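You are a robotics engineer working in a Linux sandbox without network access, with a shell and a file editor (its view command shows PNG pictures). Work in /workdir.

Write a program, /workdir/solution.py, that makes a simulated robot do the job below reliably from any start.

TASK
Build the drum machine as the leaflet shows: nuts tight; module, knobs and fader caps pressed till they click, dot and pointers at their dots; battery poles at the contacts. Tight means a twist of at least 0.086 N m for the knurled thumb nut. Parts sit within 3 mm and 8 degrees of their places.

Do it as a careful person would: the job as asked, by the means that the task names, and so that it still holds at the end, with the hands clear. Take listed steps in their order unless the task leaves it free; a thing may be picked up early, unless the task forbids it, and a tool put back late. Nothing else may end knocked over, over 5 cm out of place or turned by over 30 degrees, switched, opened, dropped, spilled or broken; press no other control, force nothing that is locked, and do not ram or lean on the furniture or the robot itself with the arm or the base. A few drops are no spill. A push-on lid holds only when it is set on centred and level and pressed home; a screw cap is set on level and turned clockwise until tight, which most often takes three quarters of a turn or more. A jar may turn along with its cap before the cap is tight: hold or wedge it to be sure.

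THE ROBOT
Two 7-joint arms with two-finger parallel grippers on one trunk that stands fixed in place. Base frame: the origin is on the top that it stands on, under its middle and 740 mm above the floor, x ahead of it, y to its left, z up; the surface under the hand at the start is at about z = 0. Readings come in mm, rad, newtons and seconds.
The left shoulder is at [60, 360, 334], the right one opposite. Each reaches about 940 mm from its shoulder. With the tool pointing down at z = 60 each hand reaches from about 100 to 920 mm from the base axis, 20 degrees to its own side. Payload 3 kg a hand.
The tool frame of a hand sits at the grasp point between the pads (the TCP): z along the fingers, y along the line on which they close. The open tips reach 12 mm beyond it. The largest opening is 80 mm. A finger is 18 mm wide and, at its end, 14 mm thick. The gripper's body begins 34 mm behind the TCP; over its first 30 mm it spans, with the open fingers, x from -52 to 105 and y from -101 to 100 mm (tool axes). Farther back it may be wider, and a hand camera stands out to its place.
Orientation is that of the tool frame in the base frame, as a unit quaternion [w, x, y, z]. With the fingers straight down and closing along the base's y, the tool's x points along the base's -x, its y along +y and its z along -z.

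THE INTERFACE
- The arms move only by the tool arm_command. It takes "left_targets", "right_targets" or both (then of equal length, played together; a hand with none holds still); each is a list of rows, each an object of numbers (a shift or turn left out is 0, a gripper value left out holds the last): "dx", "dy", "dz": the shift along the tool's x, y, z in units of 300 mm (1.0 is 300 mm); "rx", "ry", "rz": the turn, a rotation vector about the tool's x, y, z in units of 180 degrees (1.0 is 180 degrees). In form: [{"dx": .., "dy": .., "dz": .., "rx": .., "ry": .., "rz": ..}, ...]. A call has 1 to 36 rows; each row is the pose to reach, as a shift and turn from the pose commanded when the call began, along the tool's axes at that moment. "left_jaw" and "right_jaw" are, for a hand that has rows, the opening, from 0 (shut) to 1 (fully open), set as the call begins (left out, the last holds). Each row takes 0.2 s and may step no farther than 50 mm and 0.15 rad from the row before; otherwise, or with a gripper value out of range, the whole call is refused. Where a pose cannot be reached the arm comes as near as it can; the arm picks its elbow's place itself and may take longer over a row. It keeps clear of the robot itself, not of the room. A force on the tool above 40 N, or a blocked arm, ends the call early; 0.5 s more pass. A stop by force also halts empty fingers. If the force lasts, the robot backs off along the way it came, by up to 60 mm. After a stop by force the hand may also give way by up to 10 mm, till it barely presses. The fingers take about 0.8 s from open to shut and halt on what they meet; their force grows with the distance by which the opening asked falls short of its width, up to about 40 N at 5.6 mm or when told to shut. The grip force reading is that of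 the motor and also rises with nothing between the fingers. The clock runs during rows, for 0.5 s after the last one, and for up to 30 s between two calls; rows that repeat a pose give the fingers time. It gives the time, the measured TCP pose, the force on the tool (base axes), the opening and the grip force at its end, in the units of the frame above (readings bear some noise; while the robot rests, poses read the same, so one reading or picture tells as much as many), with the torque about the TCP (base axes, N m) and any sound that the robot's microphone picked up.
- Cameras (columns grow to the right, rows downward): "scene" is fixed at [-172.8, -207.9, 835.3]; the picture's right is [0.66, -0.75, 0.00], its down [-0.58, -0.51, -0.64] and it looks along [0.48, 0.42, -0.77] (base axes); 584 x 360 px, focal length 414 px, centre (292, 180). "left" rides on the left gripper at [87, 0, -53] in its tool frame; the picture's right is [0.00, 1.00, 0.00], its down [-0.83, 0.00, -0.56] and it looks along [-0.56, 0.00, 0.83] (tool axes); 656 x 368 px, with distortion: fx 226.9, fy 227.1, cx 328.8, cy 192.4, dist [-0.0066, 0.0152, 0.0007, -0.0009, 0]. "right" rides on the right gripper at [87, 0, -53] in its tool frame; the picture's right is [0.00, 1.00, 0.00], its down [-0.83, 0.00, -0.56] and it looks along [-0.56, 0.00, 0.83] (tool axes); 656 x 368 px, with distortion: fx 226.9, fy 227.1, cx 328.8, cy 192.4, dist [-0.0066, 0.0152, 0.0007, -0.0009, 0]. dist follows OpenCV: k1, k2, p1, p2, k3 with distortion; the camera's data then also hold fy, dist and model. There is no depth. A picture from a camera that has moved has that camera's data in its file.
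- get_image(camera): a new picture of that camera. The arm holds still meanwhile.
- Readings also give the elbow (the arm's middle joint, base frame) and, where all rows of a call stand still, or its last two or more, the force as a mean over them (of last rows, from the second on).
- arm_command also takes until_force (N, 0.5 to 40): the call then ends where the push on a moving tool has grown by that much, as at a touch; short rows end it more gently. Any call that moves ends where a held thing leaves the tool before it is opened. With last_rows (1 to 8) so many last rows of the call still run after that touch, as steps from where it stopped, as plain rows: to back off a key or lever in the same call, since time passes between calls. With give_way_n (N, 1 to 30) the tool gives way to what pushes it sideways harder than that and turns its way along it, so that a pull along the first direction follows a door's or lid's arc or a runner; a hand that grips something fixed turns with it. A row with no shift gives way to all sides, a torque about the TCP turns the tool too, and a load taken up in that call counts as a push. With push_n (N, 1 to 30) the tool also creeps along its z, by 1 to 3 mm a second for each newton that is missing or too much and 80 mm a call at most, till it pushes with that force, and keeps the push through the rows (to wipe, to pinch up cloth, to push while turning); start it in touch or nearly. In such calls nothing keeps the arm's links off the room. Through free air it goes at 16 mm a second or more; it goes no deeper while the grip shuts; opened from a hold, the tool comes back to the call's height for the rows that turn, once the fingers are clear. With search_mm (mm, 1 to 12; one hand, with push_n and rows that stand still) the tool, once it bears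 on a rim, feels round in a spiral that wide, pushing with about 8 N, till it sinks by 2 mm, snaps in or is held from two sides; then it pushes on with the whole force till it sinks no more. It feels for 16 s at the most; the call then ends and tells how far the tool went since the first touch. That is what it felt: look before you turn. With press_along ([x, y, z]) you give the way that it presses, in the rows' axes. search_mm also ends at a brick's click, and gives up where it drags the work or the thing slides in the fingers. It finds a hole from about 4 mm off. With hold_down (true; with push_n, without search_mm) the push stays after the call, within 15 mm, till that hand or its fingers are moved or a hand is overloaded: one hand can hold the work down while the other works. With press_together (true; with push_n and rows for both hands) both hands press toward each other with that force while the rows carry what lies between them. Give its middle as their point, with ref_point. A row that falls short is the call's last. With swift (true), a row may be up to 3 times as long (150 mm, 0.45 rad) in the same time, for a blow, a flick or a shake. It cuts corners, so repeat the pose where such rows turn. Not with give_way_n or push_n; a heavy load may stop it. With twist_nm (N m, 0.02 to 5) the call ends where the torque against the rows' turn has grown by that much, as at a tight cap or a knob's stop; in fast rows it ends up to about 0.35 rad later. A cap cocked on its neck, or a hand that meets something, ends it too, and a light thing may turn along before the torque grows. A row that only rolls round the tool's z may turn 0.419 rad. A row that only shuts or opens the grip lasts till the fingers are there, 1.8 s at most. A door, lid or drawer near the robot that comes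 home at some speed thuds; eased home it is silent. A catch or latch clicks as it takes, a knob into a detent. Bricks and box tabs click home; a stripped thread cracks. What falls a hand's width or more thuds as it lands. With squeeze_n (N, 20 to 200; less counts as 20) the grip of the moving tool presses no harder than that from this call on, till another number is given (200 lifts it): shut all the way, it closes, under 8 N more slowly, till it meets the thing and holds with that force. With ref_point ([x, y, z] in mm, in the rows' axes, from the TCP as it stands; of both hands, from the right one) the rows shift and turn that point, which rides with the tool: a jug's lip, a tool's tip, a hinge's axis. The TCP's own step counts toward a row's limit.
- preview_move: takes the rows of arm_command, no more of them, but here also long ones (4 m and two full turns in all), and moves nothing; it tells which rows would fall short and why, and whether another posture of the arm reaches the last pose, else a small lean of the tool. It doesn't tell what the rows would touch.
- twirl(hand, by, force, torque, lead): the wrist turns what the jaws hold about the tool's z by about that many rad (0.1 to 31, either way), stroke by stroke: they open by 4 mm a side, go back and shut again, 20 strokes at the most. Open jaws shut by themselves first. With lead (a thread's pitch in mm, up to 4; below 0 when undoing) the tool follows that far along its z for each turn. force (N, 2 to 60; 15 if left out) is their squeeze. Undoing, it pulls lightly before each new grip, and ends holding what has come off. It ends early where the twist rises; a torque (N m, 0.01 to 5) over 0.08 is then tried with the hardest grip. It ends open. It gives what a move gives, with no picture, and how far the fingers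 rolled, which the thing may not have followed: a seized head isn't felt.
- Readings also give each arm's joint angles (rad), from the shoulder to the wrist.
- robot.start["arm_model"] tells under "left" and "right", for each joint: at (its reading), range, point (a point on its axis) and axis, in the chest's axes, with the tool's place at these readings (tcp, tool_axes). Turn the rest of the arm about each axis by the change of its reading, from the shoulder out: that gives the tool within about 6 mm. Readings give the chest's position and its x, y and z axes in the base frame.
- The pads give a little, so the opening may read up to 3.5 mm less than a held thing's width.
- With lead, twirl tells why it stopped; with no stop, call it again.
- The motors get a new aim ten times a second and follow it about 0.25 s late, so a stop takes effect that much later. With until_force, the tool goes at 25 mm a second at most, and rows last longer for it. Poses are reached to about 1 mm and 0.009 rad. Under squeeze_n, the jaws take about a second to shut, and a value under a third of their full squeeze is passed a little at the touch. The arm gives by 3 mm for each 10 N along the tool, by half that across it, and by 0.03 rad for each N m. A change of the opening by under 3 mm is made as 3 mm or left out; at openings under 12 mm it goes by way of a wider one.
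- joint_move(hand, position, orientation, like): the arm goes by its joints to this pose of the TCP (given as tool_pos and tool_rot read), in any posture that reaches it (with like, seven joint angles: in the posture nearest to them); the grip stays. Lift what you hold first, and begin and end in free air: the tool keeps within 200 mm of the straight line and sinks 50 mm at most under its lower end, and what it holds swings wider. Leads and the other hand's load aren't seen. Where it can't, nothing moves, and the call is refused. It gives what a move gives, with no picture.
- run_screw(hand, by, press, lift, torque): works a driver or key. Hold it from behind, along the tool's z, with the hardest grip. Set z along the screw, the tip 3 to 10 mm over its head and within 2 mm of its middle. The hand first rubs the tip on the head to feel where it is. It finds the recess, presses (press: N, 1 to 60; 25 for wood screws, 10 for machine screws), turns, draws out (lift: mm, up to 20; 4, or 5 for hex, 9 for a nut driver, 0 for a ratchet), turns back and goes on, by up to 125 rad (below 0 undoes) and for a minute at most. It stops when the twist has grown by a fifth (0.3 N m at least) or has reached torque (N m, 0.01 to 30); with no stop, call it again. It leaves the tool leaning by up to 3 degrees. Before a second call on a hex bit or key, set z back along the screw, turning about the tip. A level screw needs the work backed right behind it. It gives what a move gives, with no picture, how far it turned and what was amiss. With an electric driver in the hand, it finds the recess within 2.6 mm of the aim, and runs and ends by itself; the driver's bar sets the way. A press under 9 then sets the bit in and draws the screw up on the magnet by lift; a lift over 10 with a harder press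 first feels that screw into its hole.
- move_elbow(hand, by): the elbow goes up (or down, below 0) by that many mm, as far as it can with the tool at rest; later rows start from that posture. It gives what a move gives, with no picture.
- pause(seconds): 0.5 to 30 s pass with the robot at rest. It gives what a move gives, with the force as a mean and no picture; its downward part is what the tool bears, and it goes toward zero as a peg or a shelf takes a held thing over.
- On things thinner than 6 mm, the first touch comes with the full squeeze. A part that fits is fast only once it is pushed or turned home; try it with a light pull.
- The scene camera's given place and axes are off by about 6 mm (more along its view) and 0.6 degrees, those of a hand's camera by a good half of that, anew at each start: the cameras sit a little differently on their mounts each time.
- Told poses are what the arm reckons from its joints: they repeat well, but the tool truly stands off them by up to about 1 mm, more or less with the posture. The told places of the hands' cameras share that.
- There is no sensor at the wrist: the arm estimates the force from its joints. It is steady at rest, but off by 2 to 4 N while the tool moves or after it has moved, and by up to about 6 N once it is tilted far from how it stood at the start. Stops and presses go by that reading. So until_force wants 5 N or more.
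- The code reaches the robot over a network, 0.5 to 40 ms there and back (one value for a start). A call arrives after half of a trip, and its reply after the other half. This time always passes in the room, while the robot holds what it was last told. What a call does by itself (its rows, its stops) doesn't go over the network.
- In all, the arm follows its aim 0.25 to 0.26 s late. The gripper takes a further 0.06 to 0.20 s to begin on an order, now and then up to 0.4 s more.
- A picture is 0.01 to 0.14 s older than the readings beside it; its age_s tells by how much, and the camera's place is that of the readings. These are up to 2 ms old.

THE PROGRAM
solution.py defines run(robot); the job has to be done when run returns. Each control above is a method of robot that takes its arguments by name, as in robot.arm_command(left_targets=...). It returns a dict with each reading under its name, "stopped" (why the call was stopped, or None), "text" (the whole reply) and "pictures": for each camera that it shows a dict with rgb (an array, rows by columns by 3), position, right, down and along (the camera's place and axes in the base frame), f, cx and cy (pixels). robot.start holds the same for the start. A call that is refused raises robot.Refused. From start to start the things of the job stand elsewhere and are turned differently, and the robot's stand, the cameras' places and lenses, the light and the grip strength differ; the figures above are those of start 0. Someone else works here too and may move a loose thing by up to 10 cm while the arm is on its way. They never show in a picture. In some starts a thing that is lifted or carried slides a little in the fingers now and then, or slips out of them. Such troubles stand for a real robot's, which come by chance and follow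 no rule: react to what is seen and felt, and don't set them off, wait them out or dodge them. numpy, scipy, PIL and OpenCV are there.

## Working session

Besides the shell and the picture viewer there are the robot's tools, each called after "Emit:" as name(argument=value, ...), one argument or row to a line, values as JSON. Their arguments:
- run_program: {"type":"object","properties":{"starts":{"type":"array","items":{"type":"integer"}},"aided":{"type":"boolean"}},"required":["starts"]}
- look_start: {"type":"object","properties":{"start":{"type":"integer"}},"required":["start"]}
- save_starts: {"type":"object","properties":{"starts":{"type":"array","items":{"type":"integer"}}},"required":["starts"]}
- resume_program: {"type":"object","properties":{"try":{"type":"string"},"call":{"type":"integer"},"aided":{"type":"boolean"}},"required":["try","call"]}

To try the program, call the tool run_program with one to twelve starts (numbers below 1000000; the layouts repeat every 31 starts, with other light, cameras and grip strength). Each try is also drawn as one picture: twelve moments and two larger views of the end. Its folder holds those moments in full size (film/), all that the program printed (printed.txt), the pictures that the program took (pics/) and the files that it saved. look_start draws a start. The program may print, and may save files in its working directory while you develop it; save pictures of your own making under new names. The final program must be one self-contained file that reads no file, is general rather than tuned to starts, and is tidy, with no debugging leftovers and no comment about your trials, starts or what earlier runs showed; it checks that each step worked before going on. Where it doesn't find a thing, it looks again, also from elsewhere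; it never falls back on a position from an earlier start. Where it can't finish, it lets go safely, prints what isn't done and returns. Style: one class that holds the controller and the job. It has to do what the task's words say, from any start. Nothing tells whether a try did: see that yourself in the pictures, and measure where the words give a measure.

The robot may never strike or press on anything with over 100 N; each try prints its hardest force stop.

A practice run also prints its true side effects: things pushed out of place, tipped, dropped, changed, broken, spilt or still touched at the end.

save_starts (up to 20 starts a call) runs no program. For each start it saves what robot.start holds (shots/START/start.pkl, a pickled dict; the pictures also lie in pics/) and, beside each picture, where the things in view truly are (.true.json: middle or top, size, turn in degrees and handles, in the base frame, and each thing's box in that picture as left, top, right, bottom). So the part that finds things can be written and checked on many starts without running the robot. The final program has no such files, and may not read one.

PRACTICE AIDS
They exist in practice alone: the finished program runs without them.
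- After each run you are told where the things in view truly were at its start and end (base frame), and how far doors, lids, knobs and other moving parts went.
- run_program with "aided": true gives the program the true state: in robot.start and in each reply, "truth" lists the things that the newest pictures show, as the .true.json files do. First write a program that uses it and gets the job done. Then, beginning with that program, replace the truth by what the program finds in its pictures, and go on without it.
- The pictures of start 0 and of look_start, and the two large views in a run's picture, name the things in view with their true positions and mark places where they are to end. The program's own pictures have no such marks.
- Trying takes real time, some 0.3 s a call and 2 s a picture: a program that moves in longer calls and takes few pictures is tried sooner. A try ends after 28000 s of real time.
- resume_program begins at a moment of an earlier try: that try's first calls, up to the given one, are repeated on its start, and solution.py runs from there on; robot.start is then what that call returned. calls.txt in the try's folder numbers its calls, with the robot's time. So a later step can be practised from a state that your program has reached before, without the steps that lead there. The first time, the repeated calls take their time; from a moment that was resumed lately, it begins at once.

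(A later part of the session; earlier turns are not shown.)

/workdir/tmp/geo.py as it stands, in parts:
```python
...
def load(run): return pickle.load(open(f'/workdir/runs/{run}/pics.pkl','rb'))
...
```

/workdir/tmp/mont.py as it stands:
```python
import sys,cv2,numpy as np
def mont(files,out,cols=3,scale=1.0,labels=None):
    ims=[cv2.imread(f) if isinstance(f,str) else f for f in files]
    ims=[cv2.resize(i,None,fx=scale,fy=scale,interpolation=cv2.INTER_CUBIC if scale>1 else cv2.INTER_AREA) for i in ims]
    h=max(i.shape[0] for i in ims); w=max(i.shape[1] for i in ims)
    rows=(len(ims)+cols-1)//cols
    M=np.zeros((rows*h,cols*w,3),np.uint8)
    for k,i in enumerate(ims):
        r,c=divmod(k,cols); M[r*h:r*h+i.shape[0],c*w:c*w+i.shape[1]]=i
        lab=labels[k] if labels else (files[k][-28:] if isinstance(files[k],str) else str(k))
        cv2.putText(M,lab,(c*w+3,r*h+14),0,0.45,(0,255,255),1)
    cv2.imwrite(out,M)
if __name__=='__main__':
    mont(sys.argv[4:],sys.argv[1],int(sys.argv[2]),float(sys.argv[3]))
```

```bash
cd /workdir; cat src/00_head.py src/10_geom.py src/20_kin.py src/40_vision.py src/99_run.py
```

```text
"""Builds the drum machine kit with two arms, from their cameras and force readings alone.

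Lengths are in mm, joint angles in rad and yaws in degrees. A pose is a 4x4 matrix in the base
frame. The case's frame lies on the table under its middle, with x along the row of knobs and y
toward them; a part's frame lies under its middle and is parallel to the case's once it is fitted.
"""
from types import SimpleNamespace

import cv2
import numpy as np
from scipy import ndimage
from scipy.spatial.transform import Rotation

HANDS = ("left", "right")
POINTING_DOWN = np.diag([-1.0, 1.0, -1.0, 1.0])
TIP = 12.0          # finger tips beyond the tool's origin
FINGER = 14.0       # thickness of a finger at its end
FULL_OPENING = 80.0

# The arm stretched upright, from the shoulder: elbow, wrist from the elbow, tool from the wrist.
UPPER_ARM = np.array([82.5, 0.0, 316.0])
FOREARM = np.array([-82.5, 0.0, 384.0])
WRIST = np.array([-88.0, 0.0, 207.0])

# The kit, in the case's frame.
SWITCHES = [(x, y) for y in (-18.0, -64.0) for x in (-43.0, 0.0, 43.0)]
STUDS = [(-92.0, 75.0), (92.0, -75.0), (92.0, 75.0), (-92.0, -75.0)]
SHAFTS = [(x, 68.0) for x in (-54.0, -18.0, 18.0, 54.0)]
FADERS = (-87.0, 87.0)
SOCKET = (46.0, 29.0)
HOLDER = (-32.0, 29.0)
HANDLE = (0.0, 29.0)

# Solids as (length, width, foot, top, x, y); a width of 0 is a cylinder with that length across.
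SOLIDS = {
    "pad": [(29.6, 29.6, 2.0, 17.6, 0, 0), (34.0, 34.0, 0.0, 2.0, 0, 0)],
    "nut": [(17.4, 0, 0.0, 12.0, 0, 0)],
    "knob": [(18.3, 0, 0.0, 17.0, 0, 0)],
    "cap": [(20.0, 13.0, 0.0, 14.0, 0, 0)],
    "module": [(40.0, 18.0, 6.0, 15.0, 0, 0)],
    "battery": [(45.5, 26.0, 0.0, 17.0, 1.5, 0)],
    "plate": [(208.0, 180.0, 0.0, 3.0, 0, 0), (56.0, 16.0, 3.0, 18.0, *HANDLE)],
    "case": [(234.0, 186.0, 0.0, 40.0, 0, 0)],
}


class DrumMachineBuilder:
    """The controller of the two arms and the assembly job."""

    class Trouble(Exception):
        """A step did not work out."""

    def __init__(self, robot):
        self.robot = robot
        self.state = robot.start
        self.arms = {hand: self._read_arm(hand) for hand in HANDS}
        self.aim = {hand: self._tool(hand) for hand in HANDS}
        self.mount = {camera: np.zeros(6) for camera in (*HANDS, "scene")}
        self.case = None

    # ------------------------------------------------------------------ geometry

    @staticmethod
    def _pose(x=0.0, y=0.0, z=0.0, yaw=0.0, pitch=0.0):
        pose = np.eye(4)
        pose[:3, :3] = Rotation.from_euler("ZY", [yaw, pitch], degrees=True).as_matrix()
        pose[:3, 3] = x, y, z
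        return pose

    @classmethod
    def _down(cls, x, y, z, yaw=0.0, pitch=0.0):
        """A tool pose with the fingers down; at yaw 0 the camera is on the side of -x."""
        return cls._pose(x, y, z, yaw, pitch) @ POINTING_DOWN

    @staticmethod
    def _shifted(pose, x=0.0, y=0.0, z=0.0):
        pose = pose.copy()
        pose[:3, 3] += x, y, z
        return pose

    @staticmethod
    def _twisted(pose, twist):
        """The pose shifted by twist[:3] and turned about its origin by twist[3:] (degrees)."""
        pose = pose.copy()
        pose[:3, :3] = cv2.Rodrigues(np.radians(twist[3:6]))[0] @ pose[:3, :3]
        pose[:3, 3] += twist[:3]
        return pose

    @staticmethod
    def _between(start, end):
        """The twist, in base axes, that takes one pose to another."""
        turn = Rotation.from_matrix(end[:3, :3] @ start[:3, :3].T).as_rotvec(degrees=True)
        return np.r_[end[:3, 3] - start[:3, 3], turn]

    @staticmethod
    def _apply(pose, points):
        return np.asarray(points, float) @ pose[:3, :3].T + pose[:3, 3]

    @staticmethod
    def _yaw(pose):
        return np.degrees(np.arctan2(-pose[0, 1], pose[1, 1]))

    @staticmethod
    def _ring(length, width, x=0.0, y=0.0, z=0.0):
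        """Corners of a level rectangle, or of a circle if the width is 0, anticlockwise."""
        if width:
            flat = np.array([[1, -1], [1, 1], [-1, 1], [-1, -1]]) * [length / 2, width / 2]
        else:
            angles = np.linspace(0, 2 * np.pi, 24, endpoint=False)
            flat = np.c_[np.cos(angles), np.sin(angles)] * length / 2
        return np.c_[flat + [x, y], np.full(len(flat), z)]

    @classmethod
    def _corners(cls, solid):
        length, width, foot, top, x, y = solid
        return np.vstack([cls._ring(length, width, x, y, z) for z in (foot, top)])

    @staticmethod
    def _along(ring, spacing, margin=0.0):
        """Points on a closed polygon with their directions, as rows of six numbers."""
        rows = []
        for start, end in zip(ring, np.roll(ring, -1, axis=0)):
            length = np.linalg.norm(end - start)
            count = max(1, int((length - 2 * margin) / spacing))
            steps = margin + (np.arange(count) + 0.5) * (length - 2 * margin) / count
            way = (end - start) / length
            rows.append(np.c_[start + steps[:, None] * way, np.tile(way, (count, 1))])
        return np.vstack(rows)

    # ------------------------------------------------------------------ kinematics

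    def _read_arm(self, hand):
        """Shoulder, joint ranges and the signs that mirror this arm into a common convention."""
        model = self.robot.start["arm_model"][hand]
        mirror = np.sign(model["axis"][0][2])
        signs = np.array([mirror, 1, mirror, 1, mirror, 1, mirror])
        shoulder = np.array(model["point"][1]) + [0, 0, self.robot.start["chest position"][2]]
        return SimpleNamespace(shoulder=shoulder, signs=signs, side=np.sign(shoulder[1]),
                               limits=np.sort(np.array(model["range"]) * signs[:, None]))

    def _joints(self, hand):
        return np.array(self.state[hand + "_joint angles"]) * self.arms[hand].signs

    def _tool(self, hand):
        w, x, y, z = self.state[hand + "_tool_rot"]
        pose = np.eye(4)
        pose[:3, :3] = Rotation.from_quat([x, y, z, w]).as_matrix()
        pose[:3, 3] = self.state[hand + "_tool_pos"]
        return pose

    @staticmethod
    def _turns(axis, angles):
        """Rotation matrices about y or z, one for each angle."""
        cos, sin = np.cos(angles), np.sin(angles)
        zero, one = np.zeros_like(cos), np.ones_like(cos)
        rows = ([cos, -sin, zero, sin, cos, zero, zero, zero, one] if axis == "z"
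                else [cos, zero, sin, zero, one, zero, -sin, zero, cos])
        return np.stack(rows, -1).reshape(-1, 3, 3)

    def _chain(self, hand, joints):
        """Link rotations, elbow, wrist and tool poses for rows of joint angles."""
        joints = np.atleast_2d(joints)
        links, turn = [], np.eye(3)
        for axis, angles in zip("zyzyzyz", joints.T):
            turn = turn @ self._turns(axis, angles)
            links.append(turn)
        elbow = self.arms[hand].shoulder + links[2] @ UPPER_ARM
        wrist = elbow + links[3] @ FOREARM
        tool = np.tile(np.eye(4), (len(joints), 1, 1))
        tool[:, :3, :3], tool[:, :3, 3] = links[6], wrist + links[5] @ WRIST
        return SimpleNamespace(links=links, elbow=elbow, wrist=wrist, tool=tool)

    def _solve(self, hand, pose):
        """All postures that reach a pose, in closed form for a sweep of the last joint."""
        arm = self.arms[hand]
        q7 = np.tile(np.arange(*arm.limits[6], 0.02), 2)
        branch = np.repeat([1, -1], len(q7) // 2)
        link6 = pose[:3, :3] @ self._turns("z", -q7)
        back = arm.shoulder - pose[:3, 3] + link6 @ WRIST
        upper, fore = np.linalg.norm(UPPER_ARM), np.linalg.norm(FOREARM)
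        straight = np.arctan2(*UPPER_ARM[::2]) - np.arctan2(*FOREARM[::2])
        with np.errstate(invalid="ignore"):
            q4 = straight + np.arccos(((back ** 2).sum(1) - upper ** 2 - fore ** 2) / (2 * upper * fore))
            seen4 = -(self._turns("y", -q4) @ UPPER_ARM + FOREARM)
            seen6 = np.einsum("nji,nj->ni", link6, back)
            q6 = (branch * np.arccos(seen4[:, 2] / np.hypot(seen6[:, 0], seen6[:, 2]))
                  - np.arctan2(seen6[:, 0], seen6[:, 2]))
        seen5 = np.einsum("nij,nj->ni", self._turns("y", q6), seen6)
        q5 = np.arctan2(0.0, seen4[:, 0]) - np.arctan2(seen5[:, 1], seen5[:, 0])
        link3 = link6 @ self._turns("y", -q6) @ self._turns("z", -q5) @ self._turns("y", -q4)
        found = []
        for lean in (1, -1):
            q1 = np.arctan2(lean * link3[:, 1, 2], lean * link3[:, 0, 2])
            q2 = lean * np.arccos(np.clip(link3[:, 2, 2], -1, 1))
            q3 = np.arctan2(lean * link3[:, 2, 1], -lean * link3[:, 2, 0])
            found.append(np.c_[q1, q2, q3, q4, q5, q6, q7])
        found = np.vstack(found)
        found[:, :6] = (found[:, :6] + np.pi) % (2 * np.pi) - np.pi
        return found[((found >= arm.limits[:, 0]) & (found <= arm.limits[:, 1])).all(1)]

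    def _strain(self, hand, joints):
        """How awkward postures are: twisted, with the elbow low, or near a joint's end."""
        limits = self.arms[hand].limits
        slack = np.minimum(joints - limits[:, 0], limits[:, 1] - joints)
        slack[:, 3] = np.minimum(2 * slack[:, 3], joints[:, 3] - 0.45)
        sideways = np.abs(self._chain(hand, joints).links[3][:, 2, 1])
        return (0.3 * np.abs(joints[:, 2]) + 0.5 * np.abs(joints[:, 4]) + 4 * sideways ** 2
                + 40 * (np.maximum(0.25 - slack, 0) ** 2).sum(1))

    # ------------------------------------------------------------------ pictures and model fits

    def _snap(self, camera):
        reply = self.robot.get_image(camera=camera)
        self.state = reply if "clock" in reply else self.state
        picture = reply["pictures"][camera]
        view = SimpleNamespace(
            camera=camera, rgb=cv2.GaussianBlur(picture["rgb"].astype(np.float32), (0, 0), 0.6),
            centre=np.array(picture["position"], float),
            axes=np.stack([picture["right"], picture["down"], picture["along"]], 1),
            focal=np.array([picture["f"], picture.get("fy", picture["f"])]),
            middle=np.array([picture["cx"], picture["cy"]]),
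            dist=np.array(picture.get("dist", np.zeros(5)), float), tool=None, width=0.0)
        if camera in HANDS:
            view.tool, view.width = self._tool(camera), self.state[camera + "_width"]
        return view

    def _eye(self, view, mount=None):
        """Place and axes of a view's camera, corrected by how it sits on its mount."""
        mount = self.mount[view.camera] if mount is None else mount
        return view.centre + view.axes @ mount[:3], view.axes @ cv2.Rodrigues(np.radians(mount[3:]))[0]

    def _project(self, view, points, mount=None):
        """Pixels of points; those behind or far beside the camera land far outside the picture."""
        centre, axes = self._eye(view, mount)
        local = (np.asarray(points) - centre) @ axes
        depth = np.maximum(local[..., 2], 1.0)
        x, y = local[..., 0] / depth, local[..., 1] / depth
        k1, k2, p1, p2, k3 = view.dist
        square = np.minimum(x * x + y * y, 3.2)
        gain = 1 + square * (k1 + square * (k2 + square * k3))
        near = square < 3.2
        bent = np.stack([x * gain + near * (2 * p1 * x * y + p2 * (square + 2 * x * x)),
                         y * gain + near * (2 * p2 * x * y + p1 * (square + 2 * y * y))], -1)
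        return np.clip(bent * view.focal + view.middle, -5000, 5000)

    def _backproject(self, view, pixel, height):
        """The point at a height that a pixel shows."""
        (fx, fy), (cx, cy) = view.focal, view.middle
        lens = np.array([[fx, 0, cx], [0, fy, cy], [0, 0, 1]])
        x, y = cv2.undistortPoints(np.array([[pixel]], float), lens, view.dist)[0, 0]
        centre, axes = self._eye(view)
        ray = axes @ [x, y, 1.0]
        return centre + ray * (height - centre[2]) / min(ray[2], -1e-3)

    def _paint(self, view, hulls, grow=0):
        """Mask of the pixels covered by convex point sets."""
        mask = np.zeros(view.rgb.shape[:2], np.uint8)
        for points in hulls:
            pixels = cv2.convexHull(np.round(self._project(view, points) * 8).astype(np.int32))
            cv2.fillConvexPoly(mask, pixels, 1, shift=3)
        if grow:
            mask = cv2.dilate(mask, np.ones((2 * grow + 1,) * 2, np.uint8))
        return mask > 0

    def _hulls(self, kind, pose):
        return [self._apply(pose, self._corners(solid)) for solid in SOLIDS[kind]]

    def _finger_mask(self, view):
        """Pixels hidden by the camera's own fingers."""
        if view.tool is None:
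            return np.zeros(view.rgb.shape[:2], bool)
        pieces = [[(9, 0, 12), (9, 14, 12), (9, 0, -5), (9, 14, -5)],
                  [(9, 8, -5), (9, 15, -5), (11, 10, -22), (11, 27, -22), (11, 10, -45), (11, 27, -45)]]
        return self._paint(view, [
            self._apply(view.tool, [(face * x, side * (y + view.width / 2), z)
                                    for x, y, z in piece for face in (1, -1)])
            for piece in pieces for side in (1, -1)], grow=3)

    @staticmethod
    def _sample(image, pixels):
        pixels = np.asarray(pixels, np.float32)
        return cv2.remap(image, pixels[..., 0], pixels[..., 1], cv2.INTER_LINEAR,
                         borderMode=cv2.BORDER_REPLICATE)

    @staticmethod
    def _lookup(mask, pixels, outside):
        """A mask's values at pixels, and a given value at or beyond the picture's border."""
        column, row = np.moveaxis(np.round(pixels).astype(int), -1, 0)
        within = (column > 2) & (column < mask.shape[1] - 3) & (row > 2) & (row < mask.shape[0] - 3)
        return np.where(within, mask[row * within, column * within], outside)

    def _silhouette(self, view, kind, pose, spacing=1.5):
        """Edge points, in the part's frame, of its outline as this view sees it."""
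        corners = [self._corners(solid) for solid in SOLIDS[kind]]
        flat = [self._project(view, self._apply(pose, points)).astype(np.float32) for points in corners]
        orders = [cv2.convexHull(pixels, clockwise=True, returnPoints=False)[:, 0] for pixels in flat]
        edges = []
        for index, (points, order) in enumerate(zip(corners, orders)):
            rows = self._along(points[order], spacing, margin=1.5 if len(points) == 8 else 0.0)
            pixels = self._project(view, self._apply(pose, rows[:, :3]))
            for other in set(range(len(corners))) - {index}:
                free = [cv2.pointPolygonTest(flat[other][orders[other]], (float(u), float(v)), True) < -1
                        for u, v in pixels]
                rows, pixels = rows[free], pixels[free]
            edges.append(rows)
        return np.vstack(edges)

    def _edge_hits(self, view, image, pose, edges, reach, hidden, mount):
        """Searches across each model edge for the step in the picture that belongs to it.

        In an image of one channel the inner side has to be the brighter one; in a colour image
        the step is sought between the colours on its two sides.
        """
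        pixels = self._project(view, self._apply(pose, edges[:, :3]), mount)
        way = self._project(view, self._apply(pose, edges[:, :3] + 0.2 * edges[:, 3:]), mount) - pixels
        way /= np.linalg.norm(way, axis=1, keepdims=True) + 1e-9
        out = np.c_[-way[:, 1], way[:, 0]]
        offsets = np.arange(-reach - 1.5, reach + 1.51, 0.25)
        across = pixels[:, None] + offsets[:, None] * out[:, None]
        profile = sum(self._sample(image, across + step * way[:, None]) for step in (-1, 0, 1)) / 3
        if profile.ndim == 3:
            contrast = profile[:, :4].mean(1) - profile[:, -4:].mean(1)
            contrast /= np.linalg.norm(contrast, axis=1, keepdims=True) + 1e-6
            profile = np.einsum("nkc,nc->nk", profile, contrast)
        fall = profile[:, :-8] - profile[:, 8:]
        best = fall.argmax(1)
        peak = np.clip(best, 2, fall.shape[1] - 3)
        before, top, after = (fall[np.arange(len(peak)), peak + step] for step in (-2, 0, 2))
        offset = offsets[4 + peak] + 0.25 * (before - after) / np.minimum(before - 2 * top + after, -1e-3)
        visible = ~self._lookup(hidden, pixels, True)
        return SimpleNamespace(edges=edges, pixels=pixels + offset[:, None] * out, out=out, visible=visible,
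                               good=visible & (best == peak) & (top > 7))

    def _fit(self, shots, pose, freedoms, reaches, mount=None, stiffness=0.0):
        """Fits a pose, and a camera's mount if one is given, to the edges in some pictures.

        A shot is (view, image, function giving the model's edges for a pose, hidden pixels), and
        the freedoms are twists. Returns the pose, the mount and the share of edges that match.
        """
        freedoms = np.array(freedoms, float).reshape(-1, 6)
        count = len(freedoms)
        values = np.zeros(count + (0 if mount is None else 6))
        prior = np.r_[np.full(count, stiffness), [0.1] * 3, [1.0] * 3][:len(values)] + 1e-3

        def unpack(values):
            return (self._twisted(pose, values[:count] @ freedoms),
                    None if mount is None else mount + values[count:])

        def misses(values):
            placed, seat = unpack(values)
            return np.concatenate([
                ((self._project(shot[0], self._apply(placed, hit.edges[hit.good, :3]), seat)
                  - hit.pixels[hit.good]) * hit.out[hit.good]).sum(1) for shot, hit in zip(shots, hits)])

        for reach in reaches:
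            placed, seat = unpack(values)
            hits = [self._edge_hits(view, image, placed, edges(placed), reach, hidden, seat)
                    for view, image, edges, hidden in shots]
            for _ in range(3):
                miss = misses(values)
                slope = np.stack([(misses(values + step) - miss) / 0.01 for step in 0.01 * np.eye(len(values))], 1)
                weight = 1 / (1 + (miss / max(0.5, reach / 4)) ** 2)
                values = values - np.linalg.solve((slope.T * weight) @ slope + np.diag(prior),
                                                  (slope.T * weight) @ miss + prior * values)
        matched = int((np.abs(misses(values)) < 1.0).sum())
        placed, seat = unpack(values)
        return SimpleNamespace(pose=placed, mount=seat, matched=matched,
                               share=matched / max(1, sum(hit.visible.sum() for hit in hits)))


def run(robot):
    DrumMachineBuilder(robot).build()
```

View /workdir/start0/pics/000_scene.png

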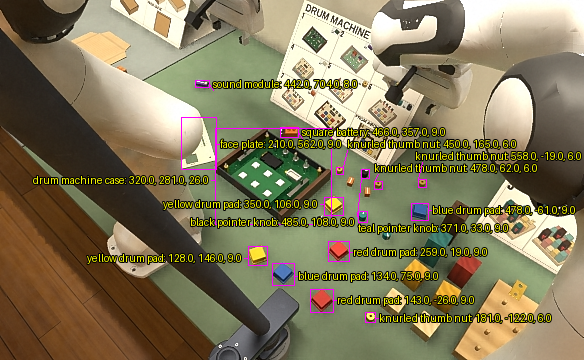

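```bash
cd /workdir; cat tmp/t2.py; cat tmp/geo.py; cat tmp/m2.py; ls dev runs; cat shots/5/pics/*scene*.true.json | head -80
```

```text
from geo import *
P=load('005_start5')[:33]
D=dict(x=310,y=31,yaw=-90,c0=0,c1=0,c2=0,r0=0,r1=0,r2=0,f=0,cx=0,cy=0,bias=0,
 px=43,py0=-18,py1=-63,sw=16,swz=29, sox=44,soy=28,sow=38,soh=18,soz=21,siw=30,sih=10,
 dx=19,dy=28,dr=4,dz=13,fx=87,fy=0,fw=10.5,fh=72,fz=31, potx=36,poty=67,potr=7.5,potz=30)
keys=list(D)
def model(d):
    F=[]
    for i in (-1,0,1):
        for y in (d['py0'],d['py1']): F.append(rect(i*d['px'],y,d['sw'],d['sw'],d['swz'],5,2.5))
    F.append(rect(d['sox'],d['soy'],d['sow'],d['soh'],d['soz'],7))
    F.append(rect(d['sox'],d['soy'],d['siw'],d['sih'],d['soz'],5)); F[-1]=(F[-1][0],-F[-1][1])
    F.append(circ(d['dx'],d['dy'],d['dr'],d['dz']))
    for i in (-1,1): F.append(rect(i*d['fx'],d['fy'],d['fw'],d['fh'],d['fz'],7))
    for i in (-1.5,-.5,.5,1.5): F.append(circ(i*d['potx'],d['poty'],d['potr'],d['potz']))
    X=np.vstack([f[0] for f in F]);N=np.vstack([f[1] for f in F]); R=Rz(d['yaw'])
    return X@R.T+[d['x'],d['y'],0],N@R.T,np.concatenate([[k]*len(f[0]) for k,f in enumerate(F)])
def cal(d): return np.array([d[k] for k in ['c0','c1','c2','r0','r1','r2','f','cx','cy']])
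G=[cv2.GaussianBlur(p['rgb'][...,0].astype(np.float32),(0,0),.6) for p in P]
v=np.array([D[k] for k in keys],float)
for it,reach in enumerate([7,7,5,4,3,2,2]):
    d=dict(zip(keys,v)); X,N,ids=model(d); M=[]
    for p,g in zip(P,G):
        u,n,ok,b=edges(p,g,X,N,reach,cal(d),15); M.append((u,n,ok&~fingermask(u)))
    free=[i for i,k in enumerate(keys) if it>=4 or k not in('f','cx','cy','bias')]
    def res(w):
        vv=v.copy(); vv[free]=w; d=dict(zip(keys,vv)); X,N,_=model(d)
        return np.concatenate([((proj(p,X[ok],cal(d))-u[ok])*n[ok]).sum(1)+d['bias'] for p,(u,n,ok) in zip(P,M)]+[[(d['fy'])*30]])
    s=least_squares(res,v[free],loss='cauchy',f_scale=max(.4,reach/6),max_nfev=15); v[free]=s.x
    print(reach,len(s.fun),np.median(abs(s.fun)))
d=dict(zip(keys,v)); print({k:round(float(x),2) for k,x in d.items()})
pickle.dump(d,open('d5.pkl','wb'))
# per-view residual shift
X,N,ids=model(d)
for k,(p,(u,n,ok)) in enumerate(zip(P,M)):
    f=lambda w:((proj(p,X[ok]+w,cal(d))-u[ok])*n[ok]).sum(1)+d['bias']
    s=least_squares(f,np.zeros(3),loss='cauchy',f_scale=.4); print(k,ok.sum(),s.x,round(np.median(abs(s.fun)),2),end=' | ' if k%3<2 else '\n')
import numpy as np, cv2, pickle, sys
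from scipy.spatial.transform import Rotation as Rot
from scipy.optimize import least_squares
from scipy.ndimage import map_coordinates
sys.path.insert(0,'/workdir/tmp')
from mont import mont
np.set_printoptions(precision=2, suppress=True, linewidth=200)
def Rz(a): return Rot.from_euler('z',a,degrees=True).as_matrix()
def campose(p,cal=None):
    R=np.stack([p['right'],p['down'],p['along']],1); c=np.array(p['position'],float)
    if cal is not None:
        c=c+R@cal[:3]; R=R@Rot.from_rotvec(np.radians(cal[3:6])).as_matrix()
    return c,R
def proj(p,X,cal=None):
    c,R=campose(p,cal); Y=(np.asarray(X,float)-c)@R
    x=Y[...,0]/Y[...,2]; y=Y[...,1]/Y[...,2]
    k1,k2,p1,p2,k3=p.get('dist',np.zeros(5)); r2=x*x+y*y; g=1+r2*(k1+r2*(k2+r2*k3))
    xd=x*g+2*p1*x*y+p2*(r2+2*x*x); yd=y*g+p1*(r2+2*y*y)+2*p2*x*y
    f=p['f']; fy=p.get('fy',f); cx,cy=p['cx'],p['cy']
    if cal is not None and len(cal)>6:
        f=f*(1+cal[6]/100); fy=fy*(1+cal[6]/100)
    if cal is not None and len(cal)>7: cx+=cal[7]; cy+=cal[8]
    uv=np.stack([f*xd+cx,fy*yd+cy],-1)
    uv[(Y[...,2]<5)|(r2>3.2)]=-1e3
    return uv
def ortho(p,org,yaw,z,x0,x1,y0,y1,s=4,cal=None):
    xs=x0+(np.arange(int((x1-x0)*s))+.5)/s; ys=y1-(np.arange(int((y1-y0)*s))+.5)/s
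    X,Y=np.meshgrid(xs,ys); P=np.stack([X,Y,np.full_like(X,z)],-1)@Rz(yaw).T+[org[0],org[1],0]
    uv=proj(p,P,cal).astype(np.float32)
    return cv2.remap(p['rgb'],uv[...,0],uv[...,1],cv2.INTER_CUBIC)
def grid(im,x0,x1,y0,y1,s,step=10):
    im=np.ascontiguousarray(im[...,::-1]); 
    for x in np.arange(np.ceil(x0/step)*step,x1,step):
        u=int((x-x0)*s); cv2.line(im,(u,im.shape[0]-8),(u,im.shape[0]),(0,255,255),1); cv2.putText(im,'%d'%x,(u-10,im.shape[0]-10),0,0.35,(0,255,255),1)
        for y in np.arange(np.ceil(y0/step)*step,y1,step): cv2.circle(im,(u,int((y1-y)*s)),1,(255,0,255),-1)
    for y in np.arange(np.ceil(y0/step)*step,y1,step):
        v=int((y1-y)*s); cv2.line(im,(0,v),(8,v),(0,255,255),1); cv2.putText(im,'%d'%y,(10,v+4),0,0.35,(0,255,255),1)
    return im
def gam(im,g=0.6): return (255*(im/255.)**g).astype(np.uint8)
def load(run): return pickle.load(open(f'/workdir/runs/{run}/pics.pkl','rb'))
def rect(cx,cy,w,h,z,step=2.5,m=1.5,sides='lrtb'):
    X=[];N=[]
    for sd,(nx,ny) in zip('lrtb',[(-1,0),(1,0),(0,1),(0,-1)]):
        if sd not in sides: continue
        L=h if nx else w; n=step if isinstance(step,int) else 5
        for t in np.linspace(-1,1,n)*(L/2-m):
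            X.append([cx+nx*w/2+(t if ny else 0),cy+ny*h/2+(t if nx else 0),z]); N.append([nx,ny,0])
    return np.array(X),np.array(N,float)
def circ(cx,cy,r,z,n=16):
    a=np.arange(n)*2*np.pi/n; N=np.stack([np.cos(a),np.sin(a),0*a],1)
    return N*r+[cx,cy,z],N
def edges(p,img,X,N,reach,cal=None,minstep=8):
    u=proj(p,X,cal); T=np.cross([0,0,1.],N); t=proj(p,X+.5*T,cal)-u; o=proj(p,X+.5*N,cal)-u
    t/=np.linalg.norm(t,axis=1,keepdims=True)+1e-9; n=np.stack([-t[:,1],t[:,0]],1); n*=np.sign((n*o).sum(1))[:,None]
    s=np.arange(-reach-1,reach+1.01,.25)
    pr=0
    for k in (-1,0,1):
        q=u[:,None]+s[None,:,None]*n[:,None]+k*t[:,None]
        pr=pr+map_coordinates(img,[q[...,1],q[...,0]],order=1,mode='nearest')/3
    g=pr[:,:-8]-pr[:,8:]; ss=s[4:-4]
    k=np.clip(g.argmax(1),2,len(ss)-3); i=np.arange(len(k)); a,b,c=g[i,k-2],g[i,k],g[i,k+2]
    d=ss[k]+.5*np.clip(.5*(a-c)/np.minimum(a-2*b+c,-1e-6),-1,1)
    ok=(b>minstep)&(g.argmax(1)==k)&(u[:,0]>6)&(u[:,0]<img.shape[1]-6)&(u[:,1]>6)&(u[:,1]<img.shape[0]-6)
    return u+d[:,None]*n,n,ok,b
def fingermask(u):
    return (u[:,1]>243)&(np.abs(u[:,0]-328)>75)&(np.abs(u[:,0]-328)<140+(u[:,1]-243)*1.2)
def vert(p,org,yaw,axis,val,a0,a1,z0,z1,s=8,cal=None):
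    xs=a0+(np.arange(int((a1-a0)*s))+.5)/s; zs=z1-(np.arange(int((z1-z0)*s))+.5)/s
    A,Z=np.meshgrid(xs,zs); V=np.full_like(A,val)
    Q=np.stack([A,V,Z] if axis=='y' else [V,A,Z],-1)@Rz(yaw).T+[org[0],org[1],0]
    uv=proj(p,Q,cal).astype(np.float32)
    return grid(gam(cv2.remap(p['rgb'],uv[...,0],uv[...,1],cv2.INTER_CUBIC)),a0,a1,z0,z1,s,5)
def hor(p,org,yaw,z,box,s,cal=None,step=5): return grid(gam(ortho(p,org,yaw,z,*box,s=s,cal=cal)),*box,s,step)
def calv(d): return np.array([d[k] for k in ['c0','c1','c2','r0','r1','r2','f','cx','cy']])
import sys,cv2,pickle
sys.path.insert(0,'/workdir/tmp')
from mont import mont
import numpy as np
run=sys.argv[1]; cols=int(sys.argv[2]); sc=float(sys.argv[3]); idx=[int(a) for a in sys.argv[4:]]
P=pickle.load(open(f'runs/{run}/pics.pkl','rb'))
ims=[np.ascontiguousarray(P[k]['rgb'][::-1,::-1,::-1]) for k in idx]
mont(ims,'tmp/a.png',cols,sc,[f"{k} {P[k]['tag']}" for k in idx])
dev:

runs:
003_start5
004_start5
005_start5
006_start5
007_start5
008_start5
{"time_s": 0.0, "things": [{"name": "drum machine case", "centre": [310.0, 31.0, 26.0], "size": [234.0, 186.0, 52.0], "yaw": -90.0, "tilt": 0, "foot_top_z": [0.0, 52.0], "box": [244, 161, 346, 243]}, {"name": "square battery", "centre": [477.0, 198.0, 9.0], "size": [49.0, 26.0, 17.0], "yaw": 57.0, "tilt": 0, "foot_top_z": [0.0, 17.0], "box": [223, 129, 243, 148]}, {"name": "red drum pad", "centre": [259.0, -200.0, 9.0], "size": [34.0, 34.0, 18.0], "yaw": -8.0, "tilt": 0, "foot_top_z": [0.0, 18.0], "box": [385, 219, 401, 236]}, {"name": "blue drum pad", "centre": [153.0, -231.0, 9.0], "size": [34.0, 34.0, 18.0], "yaw": 45.0, "tilt": 0, "foot_top_z": [0.0, 18.0], "box": [397, 262, 418, 283]}, {"name": "yellow drum pad", "centre": [148.0, -18.0, 9.0], "size": [34.0, 34.0, 18.0], "yaw":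 89.0, "tilt": 0, "foot_top_z": [0.0, 18.0], "box": [307, 263, 323, 279]}, {"name": "blue drum pad", "centre": [235.0, -140.0, 9.0], "size": [34.0, 34.0, 18.0], "yaw": 112.0, "tilt": 0, "foot_top_z": [0.0, 18.0], "box": [358, 227, 377, 245]}, {"name": "yellow drum pad", "centre": [344.0, -243.0, 9.0], "size": [34.0, 34.0, 18.0], "yaw": -2.0, "tilt": 0, "foot_top_z": [0.0, 18.0], "box": [402, 186, 417, 202]}, {"name": "red drum pad", "centre": [527.0, -225.0, 9.0], "size": [34.0, 34.0, 18.0], "yaw": 11.0, "tilt": 0, "foot_top_z": [0.0, 18.0], "box": [391, 120, 407, 135]}, {"name": "face plate", "centre": [275.0, 324.0, 9.0], "size": [208.0, 180.0, 18.0], "yaw": -35.0, "tilt": 0, "foot_top_z": [0.0, 18.0], "box": [116, 161, 230, 269]}, {"name": "sound module", "centre": [539.0, 363.0, 8.0], "size": [40.0, 18.0, 15.0], "yaw": -86.0, "tilt": 0, "foot_top_z": [0.0, 15.0], "box": [164, 111, 180, 119]}, {"name": "knurled thumb nut", "centre": [315.0, -161.0, 6.0], "size": [18.0, 17.0, 12.0], "yaw": 88.0, "tilt": 0, "foot_top_z": [0.0, 12.0], "box": [372, 200, 380, 208]}, {"name": "knurled thumb nut", "centre": [536.0, -362.0, 6.0], "size": [18.0, 17.0, 12.0], "yaw": 61.0, "tilt": 0, "foot_top_z": [0.0, 12.0], "box": [448, 122, 456, 130]}, {"name": "knurled thumb nut", "centre": [281.0, -261.0, 6.0], "size": [18.0, 17.0, 12.0], "yaw": 92.0, "tilt": 0, "foot_top_z": [0.0, 12.0], "box": [414, 215, 423, 223]}, {"name": "knurled thumb nut", "centre": [375.0, -163.0, 6.0], "size": [18.0, 17.0, 12.0], "yaw": 127.0, "tilt": 0, "foot_top_z": [0.0, 12.0], "box": [372, 177, 380, 185]}, {"name": "black pointer knob", "centre": [481.0, 4.0, 9.0], "size": [19.0, 19.0, 17.0], "yaw": 19.0, "tilt": 0, "foot_top_z": [0.0, 17.0], "box": [306, 135, 313, 145]}, {"name": "teal pointer knob", "centre":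 [451.0, -274.0, 9.0], "size": [19.0, 19.0, 17.0], "yaw": 102.0, "tilt": 0, "foot_top_z": [0.0, 17.0], "box": [416, 150, 425, 159]}]}
```

```bash
cd /workdir; cat tmp/lib0.py | head -120; tail -30 runs/008_start5/log.txt; python3 -c "
import pickle;print(pickle.load(open('tmp/d5.pkl','rb')))"
```

```text
import numpy as np, cv2, time, pickle, json
from scipy.spatial.transform import Rotation as Rot
np.set_printoptions(precision=2, suppress=True, linewidth=200)
def qR(q): return Rot.from_quat([q[1],q[2],q[3],q[0]]).as_matrix()
def Rz(a): return Rot.from_euler('z',a,degrees=True).as_matrix()
def Ry(a): return Rot.from_euler('y',a,degrees=True).as_matrix()
DOWN=np.diag([-1.,1,-1])
CAM=np.array([87.,0,-53])
def down(yaw=0,pitch=0): return Rz(yaw)@Ry(pitch)@DOWN
class B:
    def __init__(s,robot):
        s.r=robot; s.last=robot.start; s.n=0; s.f=open('log.txt','w'); s.pics=[]
    def log(s,*a): print(*a,file=s.f,flush=True)
    def pose(s,h): return np.array(s.last[h+'_tool_pos']),qR(s.last[h+'_tool_rot'])
    def yp(s,h):
        p,R=s.pose(h); M=R@DOWN
        yaw=np.degrees(np.arctan2(-M[0,1],M[1,1])); pitch=np.degrees(np.arctan2(-M[2,0],M[2,2]))
        q=s.last[h+'_joint angles']; g=np.degrees(q[0]+q[2]-q[6])*(1 if h=='right' else -1)
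        return yaw+360*round((g-yaw)/360),pitch
    def extra(s,r):
        return ' | '.join(l for l in r['text'].split('\n') if not l.startswith(('left_','right_','chest','clock','left joints','right joints','truth')))
    def call(s,name,h,**kw):
        t=time.time(); r=getattr(s.r,name)(**kw)
        if 'clock' in r: s.last=r
        p1,R1=s.pose(h)
        s.log(name,h[0],p1,'yp',np.array(s.yp(h)),'F',s.last[h+'_force'],'T',s.last[h+'_torque'],'w',s.last[h+'_width'],s.last[h+'_grip_force'],'q',np.array(s.last[h+'_joint angles']),'stop',r['stopped'],'t %.1f'%s.last['clock'],'real %.1f'%(time.time()-t),s.extra(r))
        return r
    def move(s,h,p=None,yaw=None,pitch=0,jaw=None,step=45,rstep=7.5,hold=0,**kw):
        p0,R0=s.pose(h); y0,t0=s.yp(h)
        if yaw is None: yaw=y0
        p=p0 if p is None else np.array(p,float)
        n=int(max(1,np.ceil(np.linalg.norm(p-p0)/step),np.ceil(np.hypot(yaw-y0,pitch-t0)/rstep)))
        if n>20:
            s.move(h,(p+p0)/2,(yaw+y0)/2,(pitch+t0)/2,jaw,step,rstep,**kw); return s.move(h,p,yaw,pitch,jaw,step,rstep,hold,**kw)
        rows=[]
        for i in list(range(1,n+1))+[n]*hold:
            f=i/n; a=R0.T@(p-p0)*f/300; b=Rot.from_matrix(R0.T@down(y0+f*(yaw-y0),t0+f*(pitch-t0))).as_rotvec()/np.pi
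            rows.append(dict(zip(['dx','dy','dz','rx','ry','rz'],map(float,[*a,*b]))))
        a={h+'_targets':rows}
        if jaw is not None: a[h+'_jaw']=float(jaw/80)
        s.log('  want',p,yaw,pitch,jaw,kw)
        return s.call('arm_command',h,**a,**kw)
    def cam_at(s,h,c,yaw,pitch,**kw): return s.move(h,np.array(c,float)-down(yaw,pitch)@CAM,yaw,pitch,**kw)
    def look(s,h,tgt,dist,yaw,pitch,tag='',**kw):
        al=down(yaw,pitch)@np.array([-0.5606,0,0.8281])
        s.cam_at(h,np.array(tgt,float)-al*dist,yaw,pitch,**kw); return s.pic(h,tag)
    def pic(s,c,tag=''):
        r=s.r.get_image(camera=c); p=dict(r['pictures'][c]); p['cam']=c; p['tag']=tag
        if 'clock' in r: s.last=r
        for h in ['left','right']:
            p[h+'_pose']=s.pose(h); p[h+'_w']=s.last[h+'_width']; p[h+'_q']=s.last[h+'_joint angles']
        p['truth']=r.get('truth')
        s.log('pic',len(s.pics),c,tag); s.pics.append(p); return p
    def save(s): pickle.dump(s.pics,open('pics.pkl','wb'))
def Rq(R):
    x,y,z,w=Rot.from_matrix(R).as_quat(); return [float(w),float(x),float(y),float(z)]
def fk(M,h,q):
    m=M[h]; R=np.eye(3); t=np.array([0,0,334.]); P=[];A=[]
    for i in range(7):
        a=np.array(m['axis'][i]); p=np.array(m['point'][i]); P.append(R@p+t); A.append(R@a)
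        Q=Rot.from_rotvec(a/np.linalg.norm(a)*(q[i]-m['at'][i])).as_matrix()
        t=t+R@(p-Q@p); R=R@Q
    return R@m['tcp']+t,R@np.array(m['tool_axes']).T,np.array(P),np.array(A)
def ik(M,h,p,R,q,fix=None):
    q=np.array(q,float); lim=np.array(M[h]['range'])
    for it in range(100):
        t,Rt,P,A=fk(M,h,q); e=np.r_[(p-t)/300,Rot.from_matrix(R@Rt.T).as_rotvec()]
        if np.linalg.norm(e)<1e-4: return q
        J=np.vstack([np.cross(A,t-P).T/300,A.T])
        if fix is not None: J[:,fix]=0
        d=J.T@np.linalg.solve(J@J.T+1e-3*np.eye(6),e); q=np.clip(q+d*min(1,.3/abs(d).max()),lim[:,0],lim[:,1])
    return None
def jm(b,h,p,yaw,seed,fix=None,pitch=0):
    q=ik(b.r.start['arm_model'],h,np.array(p,float),down(yaw,pitch),seed,fix); b.log('  jm',p,yaw,q)
    try: b.call('joint_move',h,hand=h,position=[float(v) for v in p],orientation=Rq(down(yaw,pitch)),like=[float(v) for v in q])
    except b.r.Refused as e: b.log('refused',e)
def raw(b,h,n=1,**d):
    kw={k:d.pop(k) for k in list(d) if k not in('dx','dy','dz','rx','ry','rz')}
    row={k:v/(300 if k[0]=='d' else 180) for k,v in d.items()} or {'dx':0.}
    return b.call('arm_command',h,**{h+'_targets':[row]*n},**kw)
E mid [-0.05  0.3  20.  ] 0 err [-0.04 -0.65 -0.3 ] [ 0.    0.   -0.13]
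E mid [ -0.27  -0.45 -20.  ] 0 err [ 0.23 -0.1   0.1 ] [ 0.    0.   -0.13]
E mid [-0.1 -0.3 20. ] 0 err [-0.47 -0.    0.6 ] [ 0.    0.   -0.13]
E mid [ -0.41   0.08 -20.  ] 0 err [ 0.24  0.02 -0.3 ] [ 0.    0.   -0.13]
E turn [0 0 4] 2.3 err [-0.06  0.02 -0.3 ] [ 0.    0.   -0.13]
E turn [ 0  0 -4] -2 err [ 0.04  0.02 -0.2 ] [0.   0.   0.15]
E turn [0 0 4] 1.2 err [-0.06  0.12  0.  ] [ 0.    0.   -0.02]
E turn [ 0  0 -4] -1.4 err [-0.06  0.02 -0.4 ] [0.   0.   0.12]
E turn [0 0 4] 0.7 err [-0.16 -0.18  0.1 ] [ 0.    0.   -0.01]
E turn [ 0  0 -4] -0.8 err [-0.26 -0.08 -0.2 ] [ 0.11 -0.    0.22]
  want [350.  60. 160.] 0 0 None {}
arm_command l [350.   60.6 160.7] yp [ 0.   -0.11] F [0.1, -0.7, 1.3] T [-0.27, 0.04, -0.13] w 80.0 0.1 q [ 0.75 -0.07  0.05  2.67  0.01  0.54  0.8 ] stop None t 46.1 real 0.8 
  jm [300, 340, 130] 0 [-1.35  0.2   1.57  2.71  2.7  -0.48 -2.52]
joint_move l [299.6 340.  130.3] yp [-0.23 -0.23] F [0.2, -0.1, -0.2] T [-0.2, 0.09, 0.08] w 80.0 0.0 q [-1.37  0.24  1.63  2.72  2.6  -0.49 -2.4 ] stop None t 51.4 real 5.1 
  want [290. 340.  40.] 0 0 None {}
arm_command l [290.1 339.8  39.7] yp [0.11 0.11] F [1.0, 0.3, 0.7] T [-0.17, 0.19, 0.16] w 80.0 0.0 q [-0.19  0.27  0.59  2.85  1.98 -0.16 -1.61] stop None t 52.9 real 1.9 
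  want [250. 360.  40.] 0 0 None {}
arm_command l [271.  349.   40.2] yp [ 0. -0.] F [1.1, -0.4, 0.5] T [-0.06, 0.07, -0.03] w 80.0 0.1 q [ 0.05  0.21  0.35  2.91  2.04 -0.08 -1.65] stop None t 53.7 real 1.0 left hand out of reach, approached as far as the arm can: row 1 (row 1: the arm would meet the robot's body; short by 24.0 mm and 0.0 rad)
  want [250. 360.  40.] 60 0 None {}
arm_command l [271.1 349.1  40.1] yp [1.15 0.  ] F [0.2, 0.1, 0.5] T [-0.2, -0.06, 0.08] w 80.0 0.2 q [ 0.05  0.21  0.35  2.91  2.05 -0.08 -1.64] stop None t 54.4 real 1.2 left hand out of reach, approached as far as the arm can: row 1 (row 1: the arm would meet the robot's body; short by 3.0 mm and 0.122 rad)
  want [250. 360. 130.] 60 0 None {}
arm_command l [271.  349.1  40. ] yp [1.03 0.  ] F [0.4, 0.4, 0.5] T [-0.23, -0.05, 0.09] w 80.0 0.1 q [ 0.05  0.21  0.35  2.91  2.05 -0.08 -1.64] stop None t 55.1 real 1.0 left hand out of reach, approached as far as the arm can: row 1 (row 1: the arm would meet the robot's body; short by 12.0 mm and 0.122 rad)
  want [349.  85. 130.] 0 0 None {}
arm_command l [349.8  85.3 129.3] yp [0.11 0.34] F [-0.4, 0.2, 0.3] T [-0.1, -0.07, 0.16] w 80.0 0.1 q [ 2.42  0.65 -1.51  2.64  1.03  0.78  0.05] stop None t 59.7 real 4.4 
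  want [349.  85.  70.] 0 0 None {}
arm_command l [348.4  84.6  69. ] yp [ 0.11 -0.11] F [0.5, -0.5, 2.0] T [-0.09, -0.04, 0.16] w 80.0 0.2 q [ 2.17  0.66 -1.19  2.61  1.24  0.65 -0.08] stop None t 60.6 real 1.7 
  want [349.  85. 160.] 0 0 None {}
arm_command l [349.1  85.9 160.8] yp [ 0.11 -0.23] F [-0.2, -1.3, 0.4] T [0.06, -0.03, 0.05] w 80.0 0.2 q [ 2.56  0.65 -1.68  2.66  0.96  0.82  0.08] stop None t 61.8 real 1.1 
  jm [450, 200, 200] 0 [ 0.39 -0.16  0.    2.64  0.    0.66  0.39]
joint_move l [449.5 199.7 200.4] yp [0.23 0.23] F [-0.4, -0.5, -0.1] T [-0.14, -0.15, 0.12] w 80.0 0.0 q [ 0.4  -0.15 -0.01  2.63 -0.    0.67  0.39] stop None t 66.0 real 3.6 
{'x': np.float64(310.26253018781705), 'y': np.float64(31.38496945186293), 'yaw': np.float64(-90.43571615317983), 'c0': np.float64(2.0652616678459745), 'c1': np.float64(1.1138975846713786), 'c2': np.float64(-4.421996473132203), 'r0': np.float64(0.0766093611344394), 'r1': np.float64(-0.0919784151040102), 'r2': np.float64(0.0803390203612012), 'f': np.float64(0.011138848664947477), 'cx': np.float64(-0.45793092609117003), 'cy': np.float64(-0.8389398464366417), 'bias': np.float64(0.22988112736491673), 'px': np.float64(42.98270444034226), 'py0': np.float64(-18.0481161768327), 'py1': np.float64(-63.970824794424395), 'sw': np.float64(15.973486914748458), 'swz': np.float64(31.3600542174808), 'sox': np.float64(46.08444557903072), 'soy': np.float64(29.000665485789817), 'sow': np.float64(37.839073091979046), 'soh': np.float64(17.871496207895653), 'soz': np.float64(22.663121586366255), 'siw': np.float64(31.09500238505632), 'sih': np.float64(11.065811328827811), 'dx': np.float64(20.417452096248667), 'dy': np.float64(28.950699963935083), 'dr': np.float64(3.749202459927375), 'dz': np.float64(13.814103774913272), 'fx': np.float64(86.94216421102817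), 'fy': np.float64(8.995252262455994e-09), 'fw': np.float64(9.625532985123462), 'fh': np.float64(71.64501327613151), 'fz': np.float64(33.72801477672463), 'potx': np.float64(35.96817498903107), 'poty': np.float64(68.1444676943146), 'potr': np.float64(7.610543469094347), 'potz': np.float64(31.413834296747247)}
```

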